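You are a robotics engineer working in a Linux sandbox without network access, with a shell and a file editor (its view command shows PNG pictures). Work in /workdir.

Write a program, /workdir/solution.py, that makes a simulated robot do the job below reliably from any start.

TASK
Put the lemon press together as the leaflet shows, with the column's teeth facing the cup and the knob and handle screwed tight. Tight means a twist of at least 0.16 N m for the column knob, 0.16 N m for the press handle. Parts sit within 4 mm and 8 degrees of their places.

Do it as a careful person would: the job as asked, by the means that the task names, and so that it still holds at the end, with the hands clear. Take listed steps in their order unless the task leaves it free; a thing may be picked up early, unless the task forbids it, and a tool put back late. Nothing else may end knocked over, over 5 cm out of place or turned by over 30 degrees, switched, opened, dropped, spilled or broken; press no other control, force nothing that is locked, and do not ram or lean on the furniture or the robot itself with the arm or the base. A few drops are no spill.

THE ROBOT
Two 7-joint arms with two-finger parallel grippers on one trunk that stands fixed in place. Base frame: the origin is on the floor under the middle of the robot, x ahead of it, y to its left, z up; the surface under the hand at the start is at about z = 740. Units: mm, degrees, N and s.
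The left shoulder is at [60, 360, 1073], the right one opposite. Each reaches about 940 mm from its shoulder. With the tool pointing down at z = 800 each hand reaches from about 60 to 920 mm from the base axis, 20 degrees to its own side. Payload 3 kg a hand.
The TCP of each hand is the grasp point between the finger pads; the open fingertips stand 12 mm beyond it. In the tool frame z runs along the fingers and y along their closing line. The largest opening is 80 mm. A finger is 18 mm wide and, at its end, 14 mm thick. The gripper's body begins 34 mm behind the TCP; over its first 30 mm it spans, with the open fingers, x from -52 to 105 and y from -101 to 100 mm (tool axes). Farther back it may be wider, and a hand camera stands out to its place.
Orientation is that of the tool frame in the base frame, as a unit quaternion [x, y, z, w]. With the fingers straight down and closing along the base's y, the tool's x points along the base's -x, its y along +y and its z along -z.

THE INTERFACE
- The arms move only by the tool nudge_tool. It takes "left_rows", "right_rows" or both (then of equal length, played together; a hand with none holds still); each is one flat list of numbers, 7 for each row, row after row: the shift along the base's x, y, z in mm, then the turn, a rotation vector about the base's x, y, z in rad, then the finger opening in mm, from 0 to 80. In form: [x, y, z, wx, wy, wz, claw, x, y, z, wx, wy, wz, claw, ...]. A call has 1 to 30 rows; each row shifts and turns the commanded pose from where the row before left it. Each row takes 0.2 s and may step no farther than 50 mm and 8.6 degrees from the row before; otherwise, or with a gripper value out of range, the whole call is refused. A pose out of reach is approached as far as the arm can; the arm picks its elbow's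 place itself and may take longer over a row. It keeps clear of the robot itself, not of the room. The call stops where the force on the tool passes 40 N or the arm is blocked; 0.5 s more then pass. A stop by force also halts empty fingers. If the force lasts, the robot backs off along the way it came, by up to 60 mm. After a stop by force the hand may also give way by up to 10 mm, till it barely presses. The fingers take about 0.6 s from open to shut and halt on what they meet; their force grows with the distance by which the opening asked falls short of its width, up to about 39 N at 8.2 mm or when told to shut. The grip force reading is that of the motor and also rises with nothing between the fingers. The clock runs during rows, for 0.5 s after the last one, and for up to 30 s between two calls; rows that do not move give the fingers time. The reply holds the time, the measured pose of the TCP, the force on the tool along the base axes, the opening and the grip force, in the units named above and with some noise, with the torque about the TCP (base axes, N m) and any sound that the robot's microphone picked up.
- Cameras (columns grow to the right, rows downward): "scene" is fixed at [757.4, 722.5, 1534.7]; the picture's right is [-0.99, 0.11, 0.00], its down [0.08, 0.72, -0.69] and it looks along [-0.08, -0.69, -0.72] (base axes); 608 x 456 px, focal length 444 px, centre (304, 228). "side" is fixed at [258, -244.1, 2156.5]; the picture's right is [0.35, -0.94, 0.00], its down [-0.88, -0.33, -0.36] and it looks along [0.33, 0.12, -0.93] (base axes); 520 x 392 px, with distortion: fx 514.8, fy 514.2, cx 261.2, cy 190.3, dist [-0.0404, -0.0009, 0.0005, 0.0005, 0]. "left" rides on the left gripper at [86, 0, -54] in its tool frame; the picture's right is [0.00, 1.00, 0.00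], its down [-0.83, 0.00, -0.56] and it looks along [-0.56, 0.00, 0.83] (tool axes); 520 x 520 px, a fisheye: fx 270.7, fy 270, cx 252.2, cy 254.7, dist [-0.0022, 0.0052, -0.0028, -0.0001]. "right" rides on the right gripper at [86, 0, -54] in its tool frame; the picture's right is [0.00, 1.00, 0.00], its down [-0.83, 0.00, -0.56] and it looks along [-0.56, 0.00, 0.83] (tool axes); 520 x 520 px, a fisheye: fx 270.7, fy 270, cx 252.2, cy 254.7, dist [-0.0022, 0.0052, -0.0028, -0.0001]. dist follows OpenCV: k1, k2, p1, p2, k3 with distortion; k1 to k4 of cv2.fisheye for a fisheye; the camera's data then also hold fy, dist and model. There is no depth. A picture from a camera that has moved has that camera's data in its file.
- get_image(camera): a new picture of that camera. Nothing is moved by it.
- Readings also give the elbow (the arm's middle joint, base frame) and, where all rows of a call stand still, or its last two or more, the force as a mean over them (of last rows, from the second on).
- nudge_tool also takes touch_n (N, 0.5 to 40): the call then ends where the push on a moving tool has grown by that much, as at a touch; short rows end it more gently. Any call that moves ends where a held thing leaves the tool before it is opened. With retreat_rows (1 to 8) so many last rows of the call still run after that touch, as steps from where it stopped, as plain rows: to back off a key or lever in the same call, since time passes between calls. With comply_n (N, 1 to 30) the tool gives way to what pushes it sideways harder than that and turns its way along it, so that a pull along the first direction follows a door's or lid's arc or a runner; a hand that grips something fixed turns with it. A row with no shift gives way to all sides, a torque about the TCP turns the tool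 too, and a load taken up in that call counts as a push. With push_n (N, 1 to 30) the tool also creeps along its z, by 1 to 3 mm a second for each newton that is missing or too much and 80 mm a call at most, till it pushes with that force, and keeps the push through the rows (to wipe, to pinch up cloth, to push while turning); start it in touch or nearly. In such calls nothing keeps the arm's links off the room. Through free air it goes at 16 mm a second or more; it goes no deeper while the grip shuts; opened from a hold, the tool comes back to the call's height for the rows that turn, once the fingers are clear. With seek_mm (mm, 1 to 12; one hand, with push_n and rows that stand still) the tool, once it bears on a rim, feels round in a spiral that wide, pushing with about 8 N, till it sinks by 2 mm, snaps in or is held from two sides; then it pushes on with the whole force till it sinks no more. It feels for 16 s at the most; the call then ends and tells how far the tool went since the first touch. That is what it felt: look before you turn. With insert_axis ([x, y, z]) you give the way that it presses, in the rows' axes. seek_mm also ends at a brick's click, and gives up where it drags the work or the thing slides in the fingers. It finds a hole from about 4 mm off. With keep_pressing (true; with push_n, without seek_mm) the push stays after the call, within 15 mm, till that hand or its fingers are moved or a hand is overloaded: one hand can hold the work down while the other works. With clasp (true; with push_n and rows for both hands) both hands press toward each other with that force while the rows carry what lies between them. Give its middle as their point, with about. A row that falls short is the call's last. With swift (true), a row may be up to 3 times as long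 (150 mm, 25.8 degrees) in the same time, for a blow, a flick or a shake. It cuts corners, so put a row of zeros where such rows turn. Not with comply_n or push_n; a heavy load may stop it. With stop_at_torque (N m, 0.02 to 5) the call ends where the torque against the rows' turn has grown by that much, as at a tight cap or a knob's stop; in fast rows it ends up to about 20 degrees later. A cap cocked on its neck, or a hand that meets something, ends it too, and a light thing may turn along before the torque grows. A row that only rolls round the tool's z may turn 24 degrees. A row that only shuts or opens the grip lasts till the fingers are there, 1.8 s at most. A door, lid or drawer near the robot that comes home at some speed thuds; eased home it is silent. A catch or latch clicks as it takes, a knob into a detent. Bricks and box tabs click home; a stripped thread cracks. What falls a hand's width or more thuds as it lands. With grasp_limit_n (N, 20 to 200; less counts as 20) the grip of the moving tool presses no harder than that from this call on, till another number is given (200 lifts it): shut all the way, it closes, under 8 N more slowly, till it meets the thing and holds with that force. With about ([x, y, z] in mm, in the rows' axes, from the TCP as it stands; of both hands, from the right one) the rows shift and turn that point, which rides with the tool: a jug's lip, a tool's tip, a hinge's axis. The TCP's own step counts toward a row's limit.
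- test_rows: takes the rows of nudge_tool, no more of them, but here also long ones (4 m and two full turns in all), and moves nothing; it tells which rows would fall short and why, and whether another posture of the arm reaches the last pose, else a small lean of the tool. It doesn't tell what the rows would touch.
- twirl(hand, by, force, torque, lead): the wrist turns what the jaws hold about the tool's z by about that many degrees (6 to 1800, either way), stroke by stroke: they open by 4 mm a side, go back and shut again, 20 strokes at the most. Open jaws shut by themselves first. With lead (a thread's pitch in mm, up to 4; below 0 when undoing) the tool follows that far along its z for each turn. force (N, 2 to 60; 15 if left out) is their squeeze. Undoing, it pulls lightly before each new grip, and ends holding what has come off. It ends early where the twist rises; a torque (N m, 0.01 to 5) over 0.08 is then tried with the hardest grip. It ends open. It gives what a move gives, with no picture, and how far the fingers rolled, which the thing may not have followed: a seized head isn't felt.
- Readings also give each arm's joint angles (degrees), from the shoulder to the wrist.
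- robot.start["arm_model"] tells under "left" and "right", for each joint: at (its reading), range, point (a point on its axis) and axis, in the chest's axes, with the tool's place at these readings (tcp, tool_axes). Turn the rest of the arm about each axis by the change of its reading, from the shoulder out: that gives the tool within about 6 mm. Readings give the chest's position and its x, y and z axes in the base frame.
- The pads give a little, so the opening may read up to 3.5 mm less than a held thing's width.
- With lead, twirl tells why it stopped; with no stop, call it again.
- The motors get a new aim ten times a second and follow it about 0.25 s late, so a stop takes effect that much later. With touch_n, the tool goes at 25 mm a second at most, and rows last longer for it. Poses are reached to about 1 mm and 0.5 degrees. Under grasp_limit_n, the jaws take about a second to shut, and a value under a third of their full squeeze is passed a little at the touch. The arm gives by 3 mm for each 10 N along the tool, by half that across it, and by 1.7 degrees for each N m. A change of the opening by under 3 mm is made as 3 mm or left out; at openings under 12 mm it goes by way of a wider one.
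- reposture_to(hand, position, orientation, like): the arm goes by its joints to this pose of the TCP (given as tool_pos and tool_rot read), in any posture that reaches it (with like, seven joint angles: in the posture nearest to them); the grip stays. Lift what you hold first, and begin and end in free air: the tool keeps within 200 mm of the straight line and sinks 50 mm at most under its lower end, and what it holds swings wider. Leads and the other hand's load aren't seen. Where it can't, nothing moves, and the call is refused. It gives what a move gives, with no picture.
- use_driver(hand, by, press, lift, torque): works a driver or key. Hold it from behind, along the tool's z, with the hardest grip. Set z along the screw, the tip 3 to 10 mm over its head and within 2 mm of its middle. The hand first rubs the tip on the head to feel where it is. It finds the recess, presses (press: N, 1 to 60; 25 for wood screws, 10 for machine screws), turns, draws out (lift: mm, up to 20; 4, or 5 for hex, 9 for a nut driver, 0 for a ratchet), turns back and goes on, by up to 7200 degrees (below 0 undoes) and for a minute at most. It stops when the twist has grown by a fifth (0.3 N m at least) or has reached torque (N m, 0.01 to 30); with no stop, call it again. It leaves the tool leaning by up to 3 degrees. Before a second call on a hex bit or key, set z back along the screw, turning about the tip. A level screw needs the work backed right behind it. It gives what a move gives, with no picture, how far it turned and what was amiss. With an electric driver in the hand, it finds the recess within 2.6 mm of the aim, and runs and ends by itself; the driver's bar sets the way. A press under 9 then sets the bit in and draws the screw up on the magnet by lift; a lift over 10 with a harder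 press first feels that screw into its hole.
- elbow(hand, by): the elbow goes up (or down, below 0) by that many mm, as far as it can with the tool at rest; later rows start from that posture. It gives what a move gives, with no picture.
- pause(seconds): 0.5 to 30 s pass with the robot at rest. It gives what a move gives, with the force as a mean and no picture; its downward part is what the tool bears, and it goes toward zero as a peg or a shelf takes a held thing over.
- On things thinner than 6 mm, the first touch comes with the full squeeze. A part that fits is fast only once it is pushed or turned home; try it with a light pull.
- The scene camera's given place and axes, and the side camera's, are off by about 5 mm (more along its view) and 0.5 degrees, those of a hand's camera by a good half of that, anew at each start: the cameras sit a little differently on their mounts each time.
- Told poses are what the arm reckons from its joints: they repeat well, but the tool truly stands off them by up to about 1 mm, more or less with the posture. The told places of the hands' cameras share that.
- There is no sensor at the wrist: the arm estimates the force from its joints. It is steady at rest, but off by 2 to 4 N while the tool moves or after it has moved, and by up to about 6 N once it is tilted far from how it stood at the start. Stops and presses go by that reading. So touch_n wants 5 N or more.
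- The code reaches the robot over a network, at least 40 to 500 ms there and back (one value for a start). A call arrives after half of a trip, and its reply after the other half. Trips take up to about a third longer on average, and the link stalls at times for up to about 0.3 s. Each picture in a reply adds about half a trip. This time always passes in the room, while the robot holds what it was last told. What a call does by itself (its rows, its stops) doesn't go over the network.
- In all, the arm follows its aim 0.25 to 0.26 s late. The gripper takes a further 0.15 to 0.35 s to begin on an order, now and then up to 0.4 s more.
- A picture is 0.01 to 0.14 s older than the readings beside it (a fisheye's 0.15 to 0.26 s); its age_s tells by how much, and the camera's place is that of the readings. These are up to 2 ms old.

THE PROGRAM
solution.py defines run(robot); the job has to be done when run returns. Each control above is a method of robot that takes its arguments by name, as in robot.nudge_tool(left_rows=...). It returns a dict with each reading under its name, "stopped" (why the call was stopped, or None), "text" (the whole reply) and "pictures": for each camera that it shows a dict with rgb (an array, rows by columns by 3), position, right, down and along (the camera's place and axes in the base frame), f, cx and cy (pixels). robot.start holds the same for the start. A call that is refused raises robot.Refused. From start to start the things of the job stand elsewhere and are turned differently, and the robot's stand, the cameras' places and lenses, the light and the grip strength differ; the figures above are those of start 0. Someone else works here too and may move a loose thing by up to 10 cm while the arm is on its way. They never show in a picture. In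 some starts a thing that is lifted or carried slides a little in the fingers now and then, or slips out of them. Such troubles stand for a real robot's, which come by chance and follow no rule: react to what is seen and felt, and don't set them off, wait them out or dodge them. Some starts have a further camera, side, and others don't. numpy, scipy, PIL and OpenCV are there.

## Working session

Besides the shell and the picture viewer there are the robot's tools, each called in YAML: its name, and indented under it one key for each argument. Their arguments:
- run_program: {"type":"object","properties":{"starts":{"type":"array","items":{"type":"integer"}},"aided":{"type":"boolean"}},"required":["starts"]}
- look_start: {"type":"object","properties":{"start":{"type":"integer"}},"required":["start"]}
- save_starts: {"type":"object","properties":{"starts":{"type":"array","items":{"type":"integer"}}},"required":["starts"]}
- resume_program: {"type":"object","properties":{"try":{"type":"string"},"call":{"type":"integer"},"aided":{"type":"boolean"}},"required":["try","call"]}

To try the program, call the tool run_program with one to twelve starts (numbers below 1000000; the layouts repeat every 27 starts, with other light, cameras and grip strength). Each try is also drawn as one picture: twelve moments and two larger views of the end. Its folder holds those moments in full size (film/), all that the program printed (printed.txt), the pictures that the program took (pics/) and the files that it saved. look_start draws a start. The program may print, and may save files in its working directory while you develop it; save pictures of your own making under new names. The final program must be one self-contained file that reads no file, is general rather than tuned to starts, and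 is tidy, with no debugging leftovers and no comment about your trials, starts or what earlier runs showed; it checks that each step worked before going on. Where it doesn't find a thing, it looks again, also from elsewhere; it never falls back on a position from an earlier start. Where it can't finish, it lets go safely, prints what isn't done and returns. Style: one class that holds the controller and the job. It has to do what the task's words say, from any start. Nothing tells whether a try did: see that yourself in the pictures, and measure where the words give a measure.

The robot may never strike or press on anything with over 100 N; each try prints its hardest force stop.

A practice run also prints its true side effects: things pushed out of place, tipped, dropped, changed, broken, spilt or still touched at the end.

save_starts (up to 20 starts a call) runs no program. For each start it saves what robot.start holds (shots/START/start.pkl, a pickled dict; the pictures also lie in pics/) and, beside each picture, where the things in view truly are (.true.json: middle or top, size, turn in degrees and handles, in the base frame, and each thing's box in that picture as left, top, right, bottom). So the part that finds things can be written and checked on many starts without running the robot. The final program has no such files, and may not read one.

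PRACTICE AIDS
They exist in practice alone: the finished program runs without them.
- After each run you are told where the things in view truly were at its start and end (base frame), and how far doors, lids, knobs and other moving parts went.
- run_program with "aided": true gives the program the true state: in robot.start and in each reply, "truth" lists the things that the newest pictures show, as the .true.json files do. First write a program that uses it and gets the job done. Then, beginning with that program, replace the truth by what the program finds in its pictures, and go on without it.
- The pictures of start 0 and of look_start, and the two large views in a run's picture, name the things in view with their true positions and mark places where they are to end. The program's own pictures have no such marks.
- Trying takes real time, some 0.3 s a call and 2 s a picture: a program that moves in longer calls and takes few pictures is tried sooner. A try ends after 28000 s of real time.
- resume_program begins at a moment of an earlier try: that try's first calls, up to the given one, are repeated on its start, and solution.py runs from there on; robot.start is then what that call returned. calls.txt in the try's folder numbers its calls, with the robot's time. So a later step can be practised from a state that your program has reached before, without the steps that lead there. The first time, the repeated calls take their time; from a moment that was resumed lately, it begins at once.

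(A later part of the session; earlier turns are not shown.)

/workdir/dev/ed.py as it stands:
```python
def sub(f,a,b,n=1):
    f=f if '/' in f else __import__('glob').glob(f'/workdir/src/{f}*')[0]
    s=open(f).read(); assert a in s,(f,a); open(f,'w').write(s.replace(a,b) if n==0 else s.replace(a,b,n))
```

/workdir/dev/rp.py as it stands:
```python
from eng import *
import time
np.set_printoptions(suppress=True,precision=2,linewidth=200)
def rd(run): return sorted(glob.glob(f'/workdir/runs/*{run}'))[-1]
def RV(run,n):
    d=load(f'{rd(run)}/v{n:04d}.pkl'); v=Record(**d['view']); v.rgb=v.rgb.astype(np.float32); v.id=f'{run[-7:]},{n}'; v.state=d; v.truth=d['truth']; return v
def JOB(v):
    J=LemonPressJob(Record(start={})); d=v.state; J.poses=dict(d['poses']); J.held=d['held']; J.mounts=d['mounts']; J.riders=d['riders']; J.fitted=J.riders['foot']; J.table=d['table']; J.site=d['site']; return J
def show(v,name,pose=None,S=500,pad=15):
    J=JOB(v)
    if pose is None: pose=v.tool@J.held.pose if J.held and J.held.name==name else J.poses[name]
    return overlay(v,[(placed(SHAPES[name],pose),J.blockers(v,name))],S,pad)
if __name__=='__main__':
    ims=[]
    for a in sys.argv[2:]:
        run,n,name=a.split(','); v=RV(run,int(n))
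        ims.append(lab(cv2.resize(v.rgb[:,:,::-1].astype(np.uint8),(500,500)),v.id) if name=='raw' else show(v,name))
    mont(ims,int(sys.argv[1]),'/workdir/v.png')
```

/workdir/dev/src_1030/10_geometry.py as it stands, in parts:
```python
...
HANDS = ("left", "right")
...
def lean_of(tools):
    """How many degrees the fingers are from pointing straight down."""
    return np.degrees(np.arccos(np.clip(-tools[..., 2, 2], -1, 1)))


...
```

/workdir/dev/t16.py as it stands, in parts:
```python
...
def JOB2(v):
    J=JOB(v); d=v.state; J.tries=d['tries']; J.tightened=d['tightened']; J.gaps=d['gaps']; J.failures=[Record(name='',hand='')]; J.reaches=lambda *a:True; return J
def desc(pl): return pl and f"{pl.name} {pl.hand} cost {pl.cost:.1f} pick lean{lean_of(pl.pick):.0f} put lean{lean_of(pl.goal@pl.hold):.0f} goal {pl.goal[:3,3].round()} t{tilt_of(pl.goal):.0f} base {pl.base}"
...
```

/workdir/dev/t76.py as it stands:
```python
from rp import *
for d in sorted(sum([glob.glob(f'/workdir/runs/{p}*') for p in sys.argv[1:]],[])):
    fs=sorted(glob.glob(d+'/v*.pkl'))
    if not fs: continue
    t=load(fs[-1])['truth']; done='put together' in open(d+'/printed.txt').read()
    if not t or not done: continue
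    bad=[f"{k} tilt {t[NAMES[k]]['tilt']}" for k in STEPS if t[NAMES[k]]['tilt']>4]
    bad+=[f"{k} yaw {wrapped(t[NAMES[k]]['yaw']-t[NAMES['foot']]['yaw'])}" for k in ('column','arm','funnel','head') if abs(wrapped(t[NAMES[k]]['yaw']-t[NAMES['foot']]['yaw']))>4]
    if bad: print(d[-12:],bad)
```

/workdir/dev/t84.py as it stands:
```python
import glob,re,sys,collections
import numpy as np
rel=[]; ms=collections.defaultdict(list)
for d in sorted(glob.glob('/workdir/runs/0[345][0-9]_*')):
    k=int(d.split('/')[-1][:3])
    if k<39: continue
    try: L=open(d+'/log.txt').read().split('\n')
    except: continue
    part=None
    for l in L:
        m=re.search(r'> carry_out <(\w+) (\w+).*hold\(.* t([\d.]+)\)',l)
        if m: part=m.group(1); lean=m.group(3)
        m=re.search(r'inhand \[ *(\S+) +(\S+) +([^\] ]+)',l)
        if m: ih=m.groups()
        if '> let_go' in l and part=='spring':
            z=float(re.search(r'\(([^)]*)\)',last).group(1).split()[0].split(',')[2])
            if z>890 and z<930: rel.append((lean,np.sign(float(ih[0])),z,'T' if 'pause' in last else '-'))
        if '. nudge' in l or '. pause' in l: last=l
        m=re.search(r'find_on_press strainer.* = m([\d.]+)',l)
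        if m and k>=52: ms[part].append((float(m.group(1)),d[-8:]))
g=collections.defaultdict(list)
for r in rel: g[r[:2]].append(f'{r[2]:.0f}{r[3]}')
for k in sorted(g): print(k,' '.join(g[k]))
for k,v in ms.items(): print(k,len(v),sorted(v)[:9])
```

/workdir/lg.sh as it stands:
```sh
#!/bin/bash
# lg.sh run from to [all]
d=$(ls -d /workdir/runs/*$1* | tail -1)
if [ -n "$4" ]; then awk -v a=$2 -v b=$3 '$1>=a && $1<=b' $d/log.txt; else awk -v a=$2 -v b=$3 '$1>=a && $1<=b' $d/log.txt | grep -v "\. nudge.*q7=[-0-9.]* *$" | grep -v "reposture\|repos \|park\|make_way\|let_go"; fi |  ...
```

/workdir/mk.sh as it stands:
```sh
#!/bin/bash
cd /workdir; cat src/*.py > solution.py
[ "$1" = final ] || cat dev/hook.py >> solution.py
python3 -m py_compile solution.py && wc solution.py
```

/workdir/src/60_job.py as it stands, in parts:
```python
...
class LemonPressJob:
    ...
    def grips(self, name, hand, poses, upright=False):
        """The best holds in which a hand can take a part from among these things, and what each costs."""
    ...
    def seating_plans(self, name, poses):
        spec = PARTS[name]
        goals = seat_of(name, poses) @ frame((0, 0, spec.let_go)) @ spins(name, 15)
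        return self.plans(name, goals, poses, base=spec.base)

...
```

```bash
cd /workdir/dev && export OMP_NUM_THREADS=1 && python3 t76.py 055; sed -i 's/if k<39: continue/if k<int(sys.argv[1]): continue/' t84.py; python3 t84.py 55 | cut -c1-200; cd ..; W=220 ./lg.sh 055_start171 325 420 | grep -v "fit m" | grep -E "carry_out <|locate|!!|search|STOP" | head -50
```

```text
('0.0', np.float64(-1.0)) 920T
('0.0', np.float64(1.0)) 920T
('12.0', np.float64(1.0)) 920T 920T
('36.0', np.float64(-1.0)) 906T 907T
('36.0', np.float64(1.0)) 908T 906T 906T 905T 904T 908T
spring 12 [(0.53, 'start170'), (0.58, 'start165'), (0.61, 'start169'), (0.61, 'start172'), (0.62, 'start155'), (0.63, 'start166'), (0.64, 'start126'), (0.64, 'start164'), (0.64, 'start167')]
head 14 [(0.57, 'start166'), (0.6, 'start168'), (0.61, 'start155'), (0.61, 'start172'), (0.62, 'start126'), (0.63, 'start164'), (0.63, 'start165'), (0.63, 'start171'), (0.64, 'start169')]
knob 12 [(0.59, 'start168'), (0.63, 'start164'), (0.63, 'start166'), (0.65, 'start165'), (0.66, 'start155'), (0.66, 'start169'), (0.66, 'start172'), (0.67, 'start171'), (0.69, 'start126')]
handle 12 [(0.52, 'start170'), (0.58, 'start172'), (0.59, 'start165'), (0.6, 'start166'), (0.62, 'start164'), (0.62, 'start169'), (0.64, 'start126'), (0.64, 'start167'), (0.67, 'start168')]
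 329 606.9 locate spring [v319 v321 v323 v325 v327] [1.50 1.50 2 2] 16 = 0.65 (699.5,111.2,862.4 y-34.8 t0.7) ERR(0.3,0.1,1.7 y-136) truetilt 2 z862.0
 330 606.9 > carry_out <head right cost 1.5 goal(698.4,111.3,896.8 y-79.8 t0.6) hold(0.0,-36.0,37.0 y90.0 t0.0)>
 333 625.3 !! the head is not where it was
 361 681.0 locate leaflet [v351 v349 v359 v353] [6 0.30 0.01 4] 18 = 0.71 (984.6,-285.0,740.3 y-90.1 t0.0) ERR(1.4,-5.0,0.3 y-0) truetilt 0 z740.0
 361 681.0 locate foot [v359 v355 v357 v343] [6 0.30 0.01 4] 18 = 0.67 (699.8,109.9,740.5 y-80.6 t0.1) ERR(0.4,-0.5,0.3 y-1) truetilt 0 z740.0
 361 681.0 locate block [v341 v355 v359 v343] [6 0.30 0.01 4] 18 = 0.85 (800.7,232.0,739.8 y-95.8 t0.0) ERR(-0.3,0.0,-0.2 y0) truetilt 0 z740.0
 361 681.0 locate head [v349 v347 v351 v353] [6 0.30 0.01 4] 18 = 0.19 (635.9,-308.2,740.1 y-21.8 t0.0) ERR(12.5,-54.3,0.1 y-3) truetilt 0 z740.0
 361 681.0 locate knob [v359 v357 v353 v347] [6 0.30 0.01 4] 18 = 0.95 (653.1,-112.9,740.3 y-0.0 t0.0) ERR(0.1,-1.0,0.3 y-107) truetilt 0 z740.0
 361 681.0 locate head [v347 v349 v351 v359] [2 0.30 0.01 2] 4 = 0.79 (620.1,-254.4,739.8 y-18.5 t0.0) ERR(-0.9,-0.8,-0.2 y0) truetilt 0 z740.0
 361 681.0 search head [arr arr] [v337 v339 v341 v343 v347 v349 v351 v353] = None (620.1,-254.4,739.8 y-18.5 t0.0) ERR(-0.9,-0.8,-0.2 y0) truetilt 0 z740.0 cpu22
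 362 681.0 > carry_out <head right cost 4.0 goal(698.9,109.7,896.6 y-79.7 t0.6) hold(0.0,-36.0,37.0 y90.0 t36.0)>
 366 716.8 locate head [v366] [4 0.30 0.30 3] 20 = 0.64 (620.1,-253.7,740.1 y-18.5 t0.3) ERR(-0.8,-0.1,-0.1 y0) truetilt 0 z740.0
 375 730.7 locate_held [v375] = None inhand [-7.4 0.2 51.1] world(619.8,-253.9,762.1 y-18.5 t0.2) ERR(-1.0,-0.3,1.1 y1) truetilt 0 z761.0
 383 744.3 locate_held [v379 v381 v383] = None inhand [-7.8 0.3 51.1] world(699.2,109.8,968.7 y-79.8 t1.0) ERR(-0.7,0.4,1.0 y0) truetilt 1 z966.0
 383 744.3 locate column [v379 v381 v383] [1.50 0.80 0.70 1.20] = 0.00 (700.4,109.2,751.6 y-79.7 t0.6) ERR(0.3,-0.5,-0.4 y0) truetilt 1 z752.0
 383 744.3 !! the column is not where it was
 384 744.3 > carry_out <head right cost 4.7 goal(730.0,-300.0,740.0 y-135.0 t0.0) hold(0.2,-36.0,37.1 y90.0 t35.4)>
 387 753.4 locate_held [v387] = None inhand [-8.3 0.3 50.6] world(729.6,-299.9,773.6 y-135.1 t0.3) ERR(-0.1,1.0,2.1 y-0) truetilt 1 z771.0
 389 757.9 . nudge r (705.2,-275.3,777.8 y-45.0 t35.7) g17.9/36 F[0.3, -0.8, -1.0] T[0.18, 0.15, -0.04] q7=34.7 {'touch_n': 7} STOP row 9 (right hand): TOUCH
 391 759.9 locate_held [v391] = None inhand [-8.5 0.3 50.5] world(730.1,-299.8,742.1 y-135.2 t0.6) ERR(-0.7,0.2,1.1 y-0) truetilt 0 z740.0
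 402 779.6 locate head [v398 v400] [1.50 1.50 2 2] 16 = 0.66 (730.2,-300.0,740.5 y-135.2 t0.2) ERR(-0.3,0.9,0.4 y-0) truetilt 0 z740.0
```

```bash
cd /workdir && for r in 126 155 164 165 166 167 168 169 170 171 172 173; do awk '/> carry_out </{p=($0~/<spring/ && $0~/86[0-9]\.[0-9] y/)} p&&/\. nudge/{last=$0} p&&/> let_go/{print last} p&&/locate spring.*1.50/{print}' runs/055_start$r/log.txt | sed 's/  */ /g; s/ E\[.*q7=[-0-9.]*//; s/\[v[^]]*\] \[[^]]*\]//' | cut -c1-170; done
```

```text
 328 612.9 . nudge l (657.4,67.3,905.3 y-90.4 t34.9) g34.3/35 F[-0.8, -0.1, 1.3] T[-0.27, -0.01, 0.05] {'touch_n': 7} STOP stopped in row 25 (left hand): the force on the
 346 642.6 locate spring  16 = 0.71 (656.6,66.7,863.4 y14.9 t2.5) ERR(-0.1,-0.6,2.1 y-59) truetilt 2 z862.0
 272 444.2 . nudge l (721.0,23.6,908.4 y-57.0 t33.1) g34.9/27 F[-2.1, 0.3, 1.3] T[-0.15, 0.1, 0.02] {'touch_n': 7} STOP stopped in row 24 (left hand): the force on the to
 290 470.9 locate spring  16 = 0.69 (721.6,24.2,862.6 y-11.3 t2.0) ERR(1.3,0.7,1.5 y-5) truetilt 2 z862.0
 327 569.4 . nudge r (700.3,20.6,919.8 y35.3 t1.4) g34.8/27 F[2.4, -1.7, 1.9] T[0.1, 0.26, 0.11] {'touch_n': 7} STOP stopped in row 21 (right hand): the force on the tool
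 345 597.0 locate spring  16 = 0.71 (701.0,20.9,862.6 y-175.0 t1.4) ERR(0.6,-0.1,1.7 y139) truetilt 2 z862.0
 281 448.5 . nudge l (699.4,42.4,919.6 y-65.0 t3.4) g34.5/40 F[1.2, 1.5, 2.1] T[-0.02, -0.01, 0.08] {'touch_n': 7} STOP stopped in row 22 (left hand): the force on the to
 299 474.2 locate spring  16 = 0.64 (700.1,43.2,862.0 y-5.0 t1.9) ERR(-0.5,-0.8,0.9 y72) truetilt 2 z862.0
 277 457.2 . nudge l (697.7,22.5,919.6 y-20.4 t12.4) g34.3/44 F[-0.9, 0.0, 0.9] T[-0.07, -0.06, 0.2] {'touch_n': 7} STOP stopped in row 22 (left hand): the force on the t
 295 485.0 locate spring  16 = 0.67 (698.6,21.8,863.1 y-20.4 t0.9) ERR(0.3,0.7,3.3 y-78) truetilt 2 z861.0
 269 468.5 . nudge l (700.8,-1.4,905.6 y-116.1 t34.9) g35.1/42 F[-0.6, -2.1, 3.2] T[0.28, 0.03, 0.05] {'touch_n': 7} STOP stopped in row 25 (left hand): the force on the 
 287 497.0 locate spring  16 = 0.63 (701.2,0.0,860.7 y-40.4 t0.6) ERR(-0.6,1.0,0.0 y140) truetilt 2 z862.0
 274 509.8 . nudge l (698.8,22.8,905.9 y-86.1 t35.4) g35.0/20 F[1.5, -0.1, 1.8] T[0.05, 0.1, -0.01] {'touch_n': 7} STOP stopped in row 25 (left hand): the force on the to
 292 539.3 locate spring  16 = 0.66 (699.3,23.0,861.7 y-40.6 t1.3) ERR(-0.7,-0.6,0.8 y85) truetilt 2 z862.0
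 392 749.8 . nudge l (700.3,69.3,904.8 y-95.4 t36.0) g34.5/27 F[-0.8, -1.6, -2.7] T[-0.29, -0.01, 0.1] {'touch_n': 7} STOP stopped in row 25 (left hand): the force on the
 410 779.4 locate spring  16 = 0.66 (700.8,67.9,862.8 y24.6 t1.4) ERR(0.3,0.9,1.9 y-106) truetilt 2 z862.0
 246 468.4 . nudge l (683.2,-19.6,920.5 y-69.1 t9.9) g34.6/21 F[-0.5, 0.7, 1.6] T[-0.03, -0.05, -0.07] {'touch_n': 7} STOP stopped in row 22 (left hand): the force on the
 264 497.6 locate spring  16 = 0.59 (683.4,-20.6,863.3 y-8.8 t1.2) ERR(-0.6,-1.2,2.5 y-15) truetilt 2 z862.0
 311 576.3 . nudge l (700.0,114.3,903.5 y-110.9 t38.4) g35.2/37 F[-1.8, -1.1, 2.9] T[0.09, -0.13, -0.04] {'touch_n': 7} STOP stopped in row 26 (left hand): the force on t
 329 606.9 locate spring  16 = 0.65 (699.5,111.2,862.4 y-34.8 t0.7) ERR(0.3,0.1,1.7 y-136) truetilt 2 z862.0
 336 597.6 . nudge l (677.6,90.2,907.1 y-114.0 t35.0) g35.2/43 F[0.9, -2.0, 1.3] T[0.21, 0.2, 0.22] {'touch_n': 7} STOP stopped in row 25 (left hand): the force on the to
 354 626.5 locate spring  16 = 0.67 (678.2,89.6,861.5 y20.2 t2.1) ERR(-0.1,0.1,1.4 y140) truetilt 2 z861.0
 340 590.9 . nudge r (721.1,0.8,908.0 y99.0 t33.2) g35.2/42 F[1.3, 1.3, 1.6] T[-0.23, 0.01, 0.2] {'touch_n': 7} STOP stopped in row 24 (right hand): the force on the tool
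 360 623.4 locate spring  16 = 0.69 (721.7,0.6,862.3 y9.5 t1.5) ERR(-0.7,-0.2,1.4 y-63) truetilt 2 z862.0
```

```bash
cd /workdir && grep -h "!! " runs/05[345]*/log.txt | sed 's/.*!! //' | sort | uniq -c | sort -rn; for r in 164 165 166 170; do grep "> carry_out <spring" runs/055_start$r/log.txt | tail -1 | sed 's/  */ /g'; done; cd dev; export OMP_NUM_THREADS=1; cat > t86.py <<'E'
from t16 import *
for r in [164,165,166,170]:
    run=f'055_start{r}'; L=open(rd(run)+'/log.txt').read().split('\n')
    l=[x for x in L if '> carry_out <spring' in x][-1]; n=int(l.split()[0])
    ids=[int(x[-8:-4]) for x in sorted(glob.glob(rd(run)+'/v*.pkl'))]; v=RV(run,min(i for i in ids if i>n)); J=JOB2(v); J.failures=[]
    P=J.seating_plans('spring',J.poses); print(r,desc(P[0]), '| best lean', [desc(p) for p in P if lean_of(p.pick)>30][:1])
    for h in HANDS:
        H,c=J.grips('spring',h,J.poses); print('   ',h,[(int(round(lean_of(x))),round(float(y),1)) for x,y in zip(J.poses['spring']@H,c)][::5])
    print('   ',{k:J.poses[k][:2,3].round().tolist() for k in ('spring','foot','handle','block')})
E
python3 t86.py
```

```text
      7 the strainer is not where it was
      3 the funnel slipped out of the fingers
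      3 the fingers missed the strainer
      3 the arm is not where it was
      2 the spring slipped out of the fingers
      2 the spring is not where it was
      2 the head is not where it was
      2 the handle slipped out of the fingers
      2 the foot is not where it was
      1 the strainer slipped out of the fingers
      1 the knob slipped out of the fingers
      1 the knob is not where it was
      1 the knob does not go down
      1 the funnel is not where it was
      1 the fingers missed the knob
      1 the cup slipped out of the fingers
      1 the cup is not where it was
      1 the column is not where it was
      1 the cameras did not find the funnel
      1 the arm slipped out of the fingers
 306 533.8 > carry_out <spring right cost 2.9 goal(701.6,21.6,866.3 y-174.9 t0.2) hold(-0.0,0.0,33.0 y-150.0 t0.0)>
 262 414.8 > carry_out <spring left cost 5.8 goal(700.6,43.4,866.5 y-4.9 t0.1) hold(-0.0,0.0,33.0 y-60.0 t0.0)>
 258 421.9 > carry_out <spring left cost 4.6 goal(699.8,22.4,866.3 y-20.6 t0.2) hold(0.0,0.0,33.0 y-0.0 t12.0)>
 228 432.3 > carry_out <spring left cost 8.0 goal(683.9,-21.7,866.1 y-9.4 t0.5) hold(0.0,0.0,33.0 y-60.0 t12.0)>
164 spring right cost 2.9 pick lean1 put lean0 goal [702.  22. 866.] t0 base column | best lean ['spring right cost 3.2 pick lean36 put lean36 goal [702.  22. 866.] t0 base column']
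    left [(37, 2.3), (37, 5.8), (12, 6.7), (13, 7.3), (25, 8.1), (12, 9.4), (49, 9.8), (11, 10.1)]
    right [(36, 1.8), (1, 2.8), (12, 3.1), (13, 3.1), (12, 3.4), (1, 3.5), (1, 3.5), (11, 3.8)]
    {'spring': [730.0, -125.0], 'foot': [701.0, 22.0], 'handle': [794.0, 195.0], 'block': [787.0, 234.0]}
165 spring left cost 5.8 pick lean0 put lean0 goal [701.  43. 866.] t0 base column | best lean []
    left [(0, 5.8), (12, 8.2), (0, 9.5), (12, 12.2)]
    right []
    {'spring': [826.0, 180.0], 'foot': [700.0, 44.0], 'handle': [829.0, 270.0], 'block': [814.0, 307.0]}
166 spring left cost 4.6 pick lean12 put lean12 goal [700.  22. 866.] t0 base column | best lean ['spring left cost 4.7 pick lean36 put lean36 goal [700.  22. 866.] t0 base column']
    left [(36, 3.8), (12, 5.5), (36, 7.2), (12, 7.9), (12, 8.7), (12, 9.0), (24, 9.6), (24, 10.4)]
    right []
    {'spring': [865.0, 346.0], 'foot': [699.0, 22.0], 'handle': [756.0, 272.0], 'block': [765.0, 311.0]}
170 spring left cost 8.0 pick lean12 put lean12 goal [684. -22. 866.] t0 base column | best lean []
    left [(12, 7.7)]
    right []
    {'spring': [821.0, 95.0], 'foot': [685.0, -21.0], 'handle': [826.0, 198.0], 'block': [839.0, 236.0]}
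```

```bash
cd /workdir/dev && python3 -c "
from ed import *
sub('50','price=2.8','price=3.5')" && cd .. && ./mk.sh && cp -r src dev/src_1105
```

```text
 1714 10895 92101 solution.py
```

run_program:
  starts: [174,175,176,177,178,179,180,181,182,183,184,185]
  aided: true

```text
start 174: the program ran to its end; ended at 1206 s after 731 calls; force stops 0; side effects: none; picture: runs/056_start174/film.png
truly, at the start (base frame, mm): press foot middle [701.0, 13.0, 776.0], turned 88.0 degrees; juice cup middle [893.0, 206.0, 766.0], turned 26.0 degrees; toothed column middle [771.0, 294.0, 847.0], turned 7.0 degrees; ring arm middle [637.0, 270.0, 753.0], turned -153.0 degrees; juice funnel middle [660.0, -370.0, 764.0], turned -3.0 degrees; strainer cone middle [791.0, -374.0, 758.0], turned 13.0 degrees; return spring middle [871.0, -9.0, 758.0], turned 169.0 degrees; press head middle [699.0, -216.0, 763.0], turned 78.0 degrees; column knob middle [725.0, -110.0, 750.0], turned 113.0 degrees; press handle middle [780.0, 220.0, 833.0], turned -83.0 degrees; tap arm middle [630.0, 880.0, 750.0], turned -82.0 degrees
truly, at the end (base frame, mm): press foot middle [663.0, 25.0, 776.0], turned -20.0 degrees; juice cup middle [655.0, 1.0, 778.0], turned 51.0 degrees; toothed column middle [679.0, 67.0, 853.0], turned -22.0 degrees; ring arm middle [660.0, 21.0, 848.0], turned -22.0 degrees; juice funnel middle [662.0, -2.0, 837.0], turned -21.0 degrees; strainer cone middle [652.0, 2.0, 868.0], turned 34.0 degrees; return spring middle [679.0, 66.0, 880.0], turned 72.0 degrees; press head middle [671.0, 23.0, 921.0], turned -23.0 degrees; column knob middle [679.0, 66.0, 952.0], turned 137.0 degrees; press handle middle [717.0, 49.0, 991.0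], turned -97.0 degrees
The press is put together.
calls 731 wall 1218s aside:spring | aside:foot | aside:handle

start 175: the program ran to its end; ended at 1352 s after 781 calls; force stops 0; side effects: none; picture: runs/056_start175/film.png
truly, at the start (base frame, mm): press foot middle [704.0, 13.0, 776.0], turned 98.0 degrees; juice cup middle [915.0, 216.0, 766.0], turned 153.0 degrees; toothed column middle [789.0, 272.0, 847.0], turned -8.0 degrees; ring arm middle [649.0, 204.0, 753.0], turned -18.0 degrees; juice funnel middle [657.0, -393.0, 764.0], turned -101.0 degrees; strainer cone middle [783.0, -132.0, 758.0], turned 9.0 degrees; return spring middle [731.0, 373.0, 758.0], turned -38.0 degrees; press head middle [657.0, -215.0, 763.0], turned 176.0 degrees; column knob middle [793.0, -287.0, 750.0], turned -90.0 degrees; press handle middle [778.0, 198.0, 833.0], turned -98.0 degrees; drying block middle [784.0, 237.0, 764.0], turned -98.0 degrees
truly, at the end (base frame, mm): press foot middle [658.0, 30.0, 776.0], turned -101.0 degrees; juice cup middle [635.0, 35.0, 778.0], turned 158.0 degrees; toothed column middle [702.0, 22.0, 853.0], turned -102.0 degrees; ring arm middle [655.0, 32.0, 848.0], turned -102.0 degrees; juice funnel middle [633.0, 25.0, 837.0], turned -101.0 degrees; strainer cone middle [634.0, 37.0, 868.0], turned 28.0 degrees; return spring middle [703.0, 21.0, 880.0], turned -63.0 degrees; press head middle [658.0, 22.0, 921.0], turned -104.0 degrees; column knob middle [702.0, 22.0, 952.0], turned -73.0 degrees; press handle middle [691.0, -18.0, 991.0], turned -133.0 degrees
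Looking again: the foot slipped out of the fingers.
The press is put together.
calls 781 wall 1274s aside:foot | !!@37 | aside:foot | aside:handle | aside:column

start 176: the program ran to its end; ended at 1311 s after 793 calls; force stops 0; side effects: none; picture: runs/056_start176/film.png
truly, at the start (base frame, mm): press foot middle [736.0, 68.0, 776.0], turned -90.0 degrees; juice cup middle [814.0, 487.0, 766.0], turned 170.0 degrees; toothed column middle [859.0, 368.0, 847.0], turned 35.0 degrees; ring arm middle [685.0, 313.0, 753.0], turned -82.0 degrees; juice funnel middle [688.0, -341.0, 764.0], turned -148.0 degrees; strainer cone middle [900.0, 184.0, 758.0], turned -177.0 degrees; return spring middle [755.0, 196.0, 758.0], turned 34.0 degrees; press head middle [693.0, -138.0, 763.0], turned 123.0 degrees; column knob middle [811.0, -267.0, 750.0], turned -94.0 degrees; press handle middle [903.0, 306.0, 833.0], turned -55.0 degrees; press leaflet middle [970.0, -158.0, 873.0], turned -90.0 degrees
truly, at the end (base frame, mm): press foot middle [658.0, 28.0, 776.0], turned -101.0 degrees; juice cup middle [633.0, 33.0, 778.0], turned 102.0 degrees; toothed column middle [702.0, 20.0, 853.0], turned -102.0 degrees; ring arm middle [654.0, 30.0, 849.0], turned -102.0 degrees; juice funnel middle [632.0, 23.0, 837.0], turned -101.0 degrees; strainer cone middle [634.0, 35.0, 868.0], turned -173.0 degrees; return spring middle [702.0, 21.0, 880.0], turned 3.0 degrees; press head middle [658.0, 21.0, 921.0], turned -104.0 degrees; column knob middle [702.0, 20.0, 952.0], turned 14.0 degrees; press handle middle [691.0, -20.0, 991.0], turned -88.0 degrees
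Looking again: the cup slipped out of the fingers.
The press is put together.
calls 793 wall 1301s aside:foot | !!@71 | aside:cup | aside:handle

start 177: the program ran to its end; ended at 781 s after 417 calls; force stops 1, the hardest at 40 N; side effects: none; picture: runs/056_start177/film.png
truly, at the start (base frame, mm): press foot middle [912.0, 135.0, 776.0], turned 94.0 degrees; juice cup middle [802.0, 472.0, 766.0], turned 58.0 degrees; toothed column middle [805.0, 365.0, 847.0], turned 0.0 degrees; ring arm middle [670.0, 281.0, 753.0], turned 101.0 degrees; juice funnel middle [641.0, -291.0, 764.0], turned 37.0 degrees; strainer cone middle [774.0, -235.0, 758.0], turned 13.0 degrees; return spring middle [652.0, 162.0, 758.0], turned -12.0 degrees; press head middle [716.0, -31.0, 763.0], turned -164.0 degrees; column knob middle [593.0, 116.0, 750.0], turned -21.0 degrees; press handle middle [805.0, 290.0, 833.0], turned -90.0 degrees; drying block middle [805.0, 330.0, 764.0], turned -90.0 degrees
truly, at the end (base frame, mm): press foot middle [674.0, 34.0, 776.0], turned -40.0 degrees; juice cup middle [658.0, 15.0, 778.0], turned -13.0 degrees; toothed column middle [702.0, 68.0, 853.0], turned -41.0 degrees; ring arm middle [635.0, 161.0, 764.0], turned 22.0 degrees; juice funnel middle [641.0, -291.0, 764.0], turned 37.0 degrees; strainer cone middle [774.0, -235.0, 758.0], turned 13.0 degrees; return spring middle [648.0, 152.0, 758.0], turned -21.0 degrees; press head middle [671.0, 492.0, 763.0], turned -180.0 degrees; column knob middle [592.0, 115.0, 750.0], turned -21.0 degrees; press handle middle [805.0, 290.0, 833.0], turned -90.0 degrees
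Looking again: the head is not where it was.
Looking again: the cup slipped out of the fingers.
Looking again: the cup slipped out of the fingers.
Looking again: the arm slipped out of the fingers.
Stopped: there is no way to fit the arm. Not fitted: arm, funnel, strainer, spring, head, knob, handle.
calls 417 wall 1251s aside:head | !!@30 | aside:head | aside:foot | STOP@106:the force on the tool pass | !!@138 | aside:cup | !!@190 | !!@318

start 178: the program ran to its end; ended at 1358 s after 710 calls; force stops 0; side effects: none; picture: runs/056_start178/film.png
truly, at the start (base frame, mm): press foot middle [733.0, -21.0, 776.0], turned -92.0 degrees; juice cup middle [827.0, 407.0, 766.0], turned 22.0 degrees; toothed column middle [909.0, 234.0, 847.0], turned -29.0 degrees; ring arm middle [710.0, 227.0, 753.0], turned 81.0 degrees; juice funnel middle [663.0, -433.0, 764.0], turned -25.0 degrees; strainer cone middle [796.0, -435.0, 758.0], turned 91.0 degrees; return spring middle [586.0, 338.0, 758.0], turned -70.0 degrees; press head middle [745.0, -246.0, 763.0], turned -17.0 degrees; column knob middle [661.0, -124.0, 750.0], turned -117.0 degrees; press handle middle [872.0, 168.0, 833.0], turned -119.0 degrees; press leaflet middle [959.0, -242.0, 873.0], turned -88.0 degrees; drying block middle [892.0, 204.0, 764.0], turned -119.0 degrees
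truly, at the end (base frame, mm): press foot middle [657.0, 13.0, 776.0], turned -80.0 degrees; juice cup middle [633.0, 8.0, 778.0], turned -13.0 degrees; toothed column middle [701.0, 21.0, 853.0], turned -80.0 degrees; ring arm middle [653.0, 12.0, 848.0], turned -80.0 degrees; juice funnel middle [635.0, -1.0, 837.0], turned -79.0 degrees; strainer cone middle [632.0, 9.0, 868.0], turned 131.0 degrees; return spring middle [702.0, 20.0, 880.0], turned -76.0 degrees; press head middle [660.0, 4.0, 920.0], turned -81.0 degrees; column knob middle [700.0, 20.0, 952.0], turned -78.0 degrees; press handle middle [705.0, -22.0, 991.0], turned -141.0 degrees
The press is put together.
calls 710 wall 1257s aside:foot | aside:handle

start 179: the program ran to its end; ended at 1559 s after 741 calls; force stops 0; side effects: none; picture: runs/056_start179/film.png
truly, at the start (base frame, mm): press foot middle [720.0, 50.0, 776.0], turned -88.0 degrees; juice cup middle [646.0, 465.0, 766.0], turned -146.0 degrees; toothed column middle [789.0, 328.0, 847.0], turned -5.0 degrees; ring arm middle [652.0, 227.0, 753.0], turned -159.0 degrees; juice funnel middle [692.0, -388.0, 764.0], turned 70.0 degrees; strainer cone middle [782.0, -140.0, 758.0], turned 73.0 degrees; return spring middle [910.0, 203.0, 758.0], turned 68.0 degrees; press head middle [643.0, -112.0, 763.0], turned -25.0 degrees; column knob middle [683.0, -243.0, 750.0], turned -57.0 degrees; press handle middle [782.0, 253.0, 833.0], turned -95.0 degrees; drying block middle [786.0, 293.0, 764.0], turned -95.0 degrees
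truly, at the end (base frame, mm): press foot middle [657.0, 37.0, 776.0], turned -81.0 degrees; juice cup middle [633.0, 32.0, 778.0], turned 178.0 degrees; toothed column middle [702.0, 44.0, 853.0], turned -82.0 degrees; ring arm middle [653.0, 37.0, 849.0], turned -82.0 degrees; juice funnel middle [636.0, 22.0, 837.0], turned -81.0 degrees; strainer cone middle [633.0, 33.0, 868.0], turned 98.0 degrees; return spring middle [701.0, 44.0, 880.0], turned 52.0 degrees; press head middle [660.0, 29.0, 921.0], turned -84.0 degrees; column knob middle [701.0, 44.0, 952.0], turned -33.0 degrees; press handle middle [705.0, 2.0, 991.0], turned -129.0 degrees
Looking again: the spring is not where it was.
The press is put together.
calls 741 wall 1386s aside:foot | aside:handle | !!@285

start 180: the program ran to its end; ended at 1472 s after 778 calls; force stops 0; side effects: none; picture: runs/056_start180/film.png
truly, at the start (base frame, mm): press foot middle [757.0, 133.0, 776.0], turned -62.0 degrees; juice cup middle [801.0, 505.0, 766.0], turned 54.0 degrees; toothed column middle [813.0, 366.0, 847.0], turned 0.0 degrees; ring arm middle [673.0, 356.0, 753.0], turned 96.0 degrees; juice funnel middle [642.0, -288.0, 764.0], turned 84.0 degrees; strainer cone middle [810.0, -73.0, 758.0], turned -22.0 degrees; return spring middle [920.0, 312.0, 758.0], turned 54.0 degrees; press head middle [671.0, -69.0, 763.0], turned 43.0 degrees; column knob middle [789.0, -358.0, 750.0], turned 92.0 degrees; press handle middle [813.0, 291.0, 833.0], turned -90.0 degrees
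truly, at the end (base frame, mm): press foot middle [657.0, 111.0, 776.0], turned 180.0 degrees; juice cup middle [657.0, 135.0, 778.0], turned 23.0 degrees; toothed column middle [656.0, 66.0, 853.0], turned 178.0 degrees; ring arm middle [658.0, 115.0, 849.0], turned 178.0 degrees; juice funnel middle [648.0, 137.0, 837.0], turned 178.0 degrees; strainer cone middle [660.0, 137.0, 868.0], turned -39.0 degrees; return spring middle [657.0, 66.0, 880.0], turned 53.0 degrees; press head middle [649.0, 109.0, 921.0], turned 177.0 degrees; column knob middle [656.0, 66.0, 952.0], turned 121.0 degrees; press handle middle [615.0, 70.0, 991.0], turned -97.0 degrees
Looking again: the handle slipped out of the fingers.
The press is put together.
calls 778 wall 1306s aside:foot | aside:handle | !!@147 | aside:spring

start 181: the program ran to its end; ended at 1603 s after 779 calls; force stops 0; side effects: none; picture: runs/056_start181/film.png
truly, at the start (base frame, mm): press foot middle [706.0, 72.0, 776.0], turned 68.0 degrees; juice cup middle [717.0, 510.0, 766.0], turned 21.0 degrees; toothed column middle [775.0, 330.0, 847.0], turned -8.0 degrees; ring arm middle [635.0, 280.0, 753.0], turned -160.0 degrees; juice funnel middle [763.0, -333.0, 764.0], turned 7.0 degrees; strainer cone middle [894.0, 125.0, 758.0], turned 31.0 degrees; return spring middle [904.0, 280.0, 758.0], turned -49.0 degrees; press head middle [786.0, -112.0, 763.0], turned 86.0 degrees; column knob middle [609.0, -60.0, 750.0], turned 116.0 degrees; press handle middle [764.0, 255.0, 833.0], turned -98.0 degrees; drying block middle [770.0, 295.0, 764.0], turned -98.0 degrees
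truly, at the end (base frame, mm): press foot middle [685.0, 64.0, 776.0], turned -160.0 degrees; juice cup middle [678.0, 87.0, 778.0], turned -19.0 degrees; toothed column middle [701.0, 22.0, 853.0], turned -161.0 degrees; ring arm middle [685.0, 68.0, 848.0], turned -161.0 degrees; juice funnel middle [669.0, 83.0, 837.0], turned -162.0 degrees; strainer cone middle [680.0, 88.0, 868.0], turned 51.0 degrees; return spring middle [701.0, 22.0, 880.0], turned -104.0 degrees; press head middle [678.0, 59.0, 920.0], turned -162.0 degrees; column knob middle [701.0, 22.0, 952.0], turned 180.0 degrees; press handle middle [661.0, 11.0, 991.0], turned -117.0 degrees
Looking again: the strainer is not where it was.
The press is put together.
calls 779 wall 1375s aside:strainer | aside:foot | !!@267

start 182: the program ran to its end; ended at 1545 s after 729 calls; force stops 0; side effects: none; picture: runs/056_start182/film.png
truly, at the start (base frame, mm): press foot middle [727.0, 48.0, 776.0], turned -91.0 degrees; juice cup middle [624.0, 420.0, 766.0], turned 75.0 degrees; toothed column middle [879.0, 243.0, 847.0], turned 7.0 degrees; ring arm middle [651.0, 212.0, 753.0], turned -34.0 degrees; juice funnel middle [704.0, -297.0, 764.0], turned 165.0 degrees; strainer cone middle [791.0, -170.0, 758.0], turned -99.0 degrees; return spring middle [781.0, 160.0, 758.0], turned 6.0 degrees; press head middle [679.0, -133.0, 763.0], turned -6.0 degrees; column knob middle [578.0, -94.0, 750.0], turned 86.0 degrees; press handle middle [888.0, 169.0, 833.0], turned -83.0 degrees; drying block middle [884.0, 208.0, 764.0], turned -83.0 degrees; press leaflet middle [967.0, -230.0, 873.0], turned -90.0 degrees
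truly, at the end (base frame, mm): press foot middle [680.0, 30.0, 776.0], turned -100.0 degrees; juice cup middle [655.0, 34.0, 778.0], turned 35.0 degrees; toothed column middle [724.0, 22.0, 853.0], turned -101.0 degrees; ring arm middle [676.0, 31.0, 848.0], turned -101.0 degrees; juice funnel middle [654.0, 25.0, 837.0], turned -100.0 degrees; strainer cone middle [655.0, 36.0, 868.0], turned -95.0 degrees; return spring middle [725.0, 22.0, 880.0], turned -6.0 degrees; press head middle [680.0, 21.0, 920.0], turned -102.0 degrees; column knob middle [723.0, 22.0, 952.0], turned 90.0 degrees; press handle middle [713.0, -19.0, 991.0], turned -117.0 degrees
The press is put together.
calls 729 wall 1322s aside:foot | aside:handle

start 183: the program ran to its end; ended at 1234 s after 685 calls; force stops 0; side effects: none; picture: runs/056_start183/film.png
truly, at the start (base frame, mm): press foot middle [665.0, -23.0, 776.0], turned 97.0 degrees; juice cup middle [625.0, 435.0, 766.0], turned 109.0 degrees; toothed column middle [790.0, 315.0, 847.0], turned 14.0 degrees; ring arm middle [625.0, 170.0, 753.0], turned 127.0 degrees; juice funnel middle [736.0, -497.0, 764.0], turned -39.0 degrees; strainer cone middle [838.0, 102.0, 758.0], turned -81.0 degrees; return spring middle [809.0, -68.0, 758.0], turned 139.0 degrees; press head middle [759.0, -236.0, 763.0], turned 138.0 degrees; column knob middle [634.0, -444.0, 750.0], turned 0.0 degrees; press handle middle [809.0, 242.0, 833.0], turned -76.0 degrees
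truly, at the end (base frame, mm): press foot middle [665.0, -23.0, 776.0], turned 97.0 degrees; juice cup middle [690.0, -20.0, 778.0], turned 73.0 degrees; toothed column middle [621.0, -28.0, 853.0], turned 96.0 degrees; ring arm middle [669.0, -23.0, 849.0], turned 96.0 degrees; juice funnel middle [688.0, -11.0, 837.0], turned 96.0 degrees; strainer cone middle [690.0, -21.0, 868.0], turned 150.0 degrees; return spring middle [620.0, -29.0, 880.0], turned 141.0 degrees; press head middle [663.0, -16.0, 921.0], turned 94.0 degrees; column knob middle [621.0, -28.0, 952.0], turned 35.0 degrees; press handle middle [619.0, 13.0, 991.0], turned -101.0 degrees
The press is put together.
calls 685 wall 1173s aside:funnel

start 184: the program ran to its end; ended at 1561 s after 867 calls; force stops 0; side effects: none; picture: runs/056_start184/film.png
truly, at the start (base frame, mm): press foot middle [696.0, 68.0, 776.0], turned -98.0 degrees; juice cup middle [919.0, 387.0, 766.0], turned -31.0 degrees; toothed column middle [809.0, 393.0, 847.0], turned -9.0 degrees; ring arm middle [645.0, 264.0, 753.0], turned 95.0 degrees; juice funnel middle [699.0, -330.0, 764.0], turned 141.0 degrees; strainer cone middle [820.0, -193.0, 758.0], turned 100.0 degrees; return spring middle [763.0, 198.0, 758.0], turned -127.0 degrees; press head middle [693.0, -113.0, 763.0], turned -86.0 degrees; column knob middle [629.0, -223.0, 750.0], turned 138.0 degrees; press handle middle [798.0, 319.0, 833.0], turned -99.0 degrees; drying block middle [804.0, 358.0, 764.0], turned -99.0 degrees
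truly, at the end (base frame, mm): press foot middle [657.0, 51.0, 776.0], turned -100.0 degrees; juice cup middle [632.0, 56.0, 778.0], turned -42.0 degrees; toothed column middle [701.0, 44.0, 853.0], turned -101.0 degrees; ring arm middle [653.0, 53.0, 849.0], turned -101.0 degrees; juice funnel middle [630.0, 46.0, 837.0], turned -101.0 degrees; strainer cone middle [632.0, 57.0, 868.0], turned 119.0 degrees; return spring middle [701.0, 44.0, 880.0], turned -153.0 degrees; press head middle [657.0, 44.0, 921.0], turned -103.0 degrees; column knob middle [701.0, 44.0, 952.0], turned -102.0 degrees; press handle middle [691.0, 3.0, 991.0], turned -118.0 degrees
Looking again: the head slipped out of the fingers.
Looking again: the knob slipped out of the fingers.
The press is put together.
calls 867 wall 1430s aside:foot | aside:column | aside:handle | !!@368 | !!@478

start 185: the program ran to its end; ended at 1231 s after 692 calls; force stops 0; side effects: none; picture: runs/056_start185/film.png
truly, at the start (base frame, mm): press foot middle [709.0, -20.0, 776.0], turned -86.0 degrees; juice cup middle [745.0, 462.0, 766.0], turned -81.0 degrees; toothed column middle [921.0, 232.0, 847.0], turned 19.0 degrees; ring arm middle [738.0, 191.0, 753.0], turned 34.0 degrees; juice funnel middle [642.0, -358.0, 764.0], turned 98.0 degrees; strainer cone middle [750.0, -184.0, 758.0], turned -18.0 degrees; return spring middle [829.0, 343.0, 758.0], turned -139.0 degrees; press head middle [616.0, -208.0, 763.0], turned -87.0 degrees; column knob middle [759.0, -301.0, 750.0], turned -161.0 degrees; press handle middle [945.0, 161.0, 833.0], turned -71.0 degrees; press leaflet middle [918.0, -196.0, 873.0], turned -89.0 degrees; drying block middle [932.0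, 199.0, 764.0], turned -71.0 degrees
truly, at the end (base frame, mm): press foot middle [709.0, -20.0, 776.0], turned -86.0 degrees; juice cup middle [685.0, -21.0, 778.0], turned -123.0 degrees; toothed column middle [753.0, -17.0, 853.0], turned -87.0 degrees; ring arm middle [705.0, -20.0, 848.0], turned -87.0 degrees; juice funnel middle [684.0, -32.0, 836.0], turned -85.0 degrees; strainer cone middle [681.0, -20.0, 867.0], turned -14.0 degrees; return spring middle [753.0, -18.0, 880.0], turned -164.0 degrees; press head middle [711.0, -29.0, 920.0], turned -87.0 degrees; column knob middle [753.0, -17.0, 952.0], turned -38.0 degrees; press handle middle [753.0, -59.0, 991.0], turned -87.0 degrees
The press is put together.
calls 692 wall 1210s aside:handle
```

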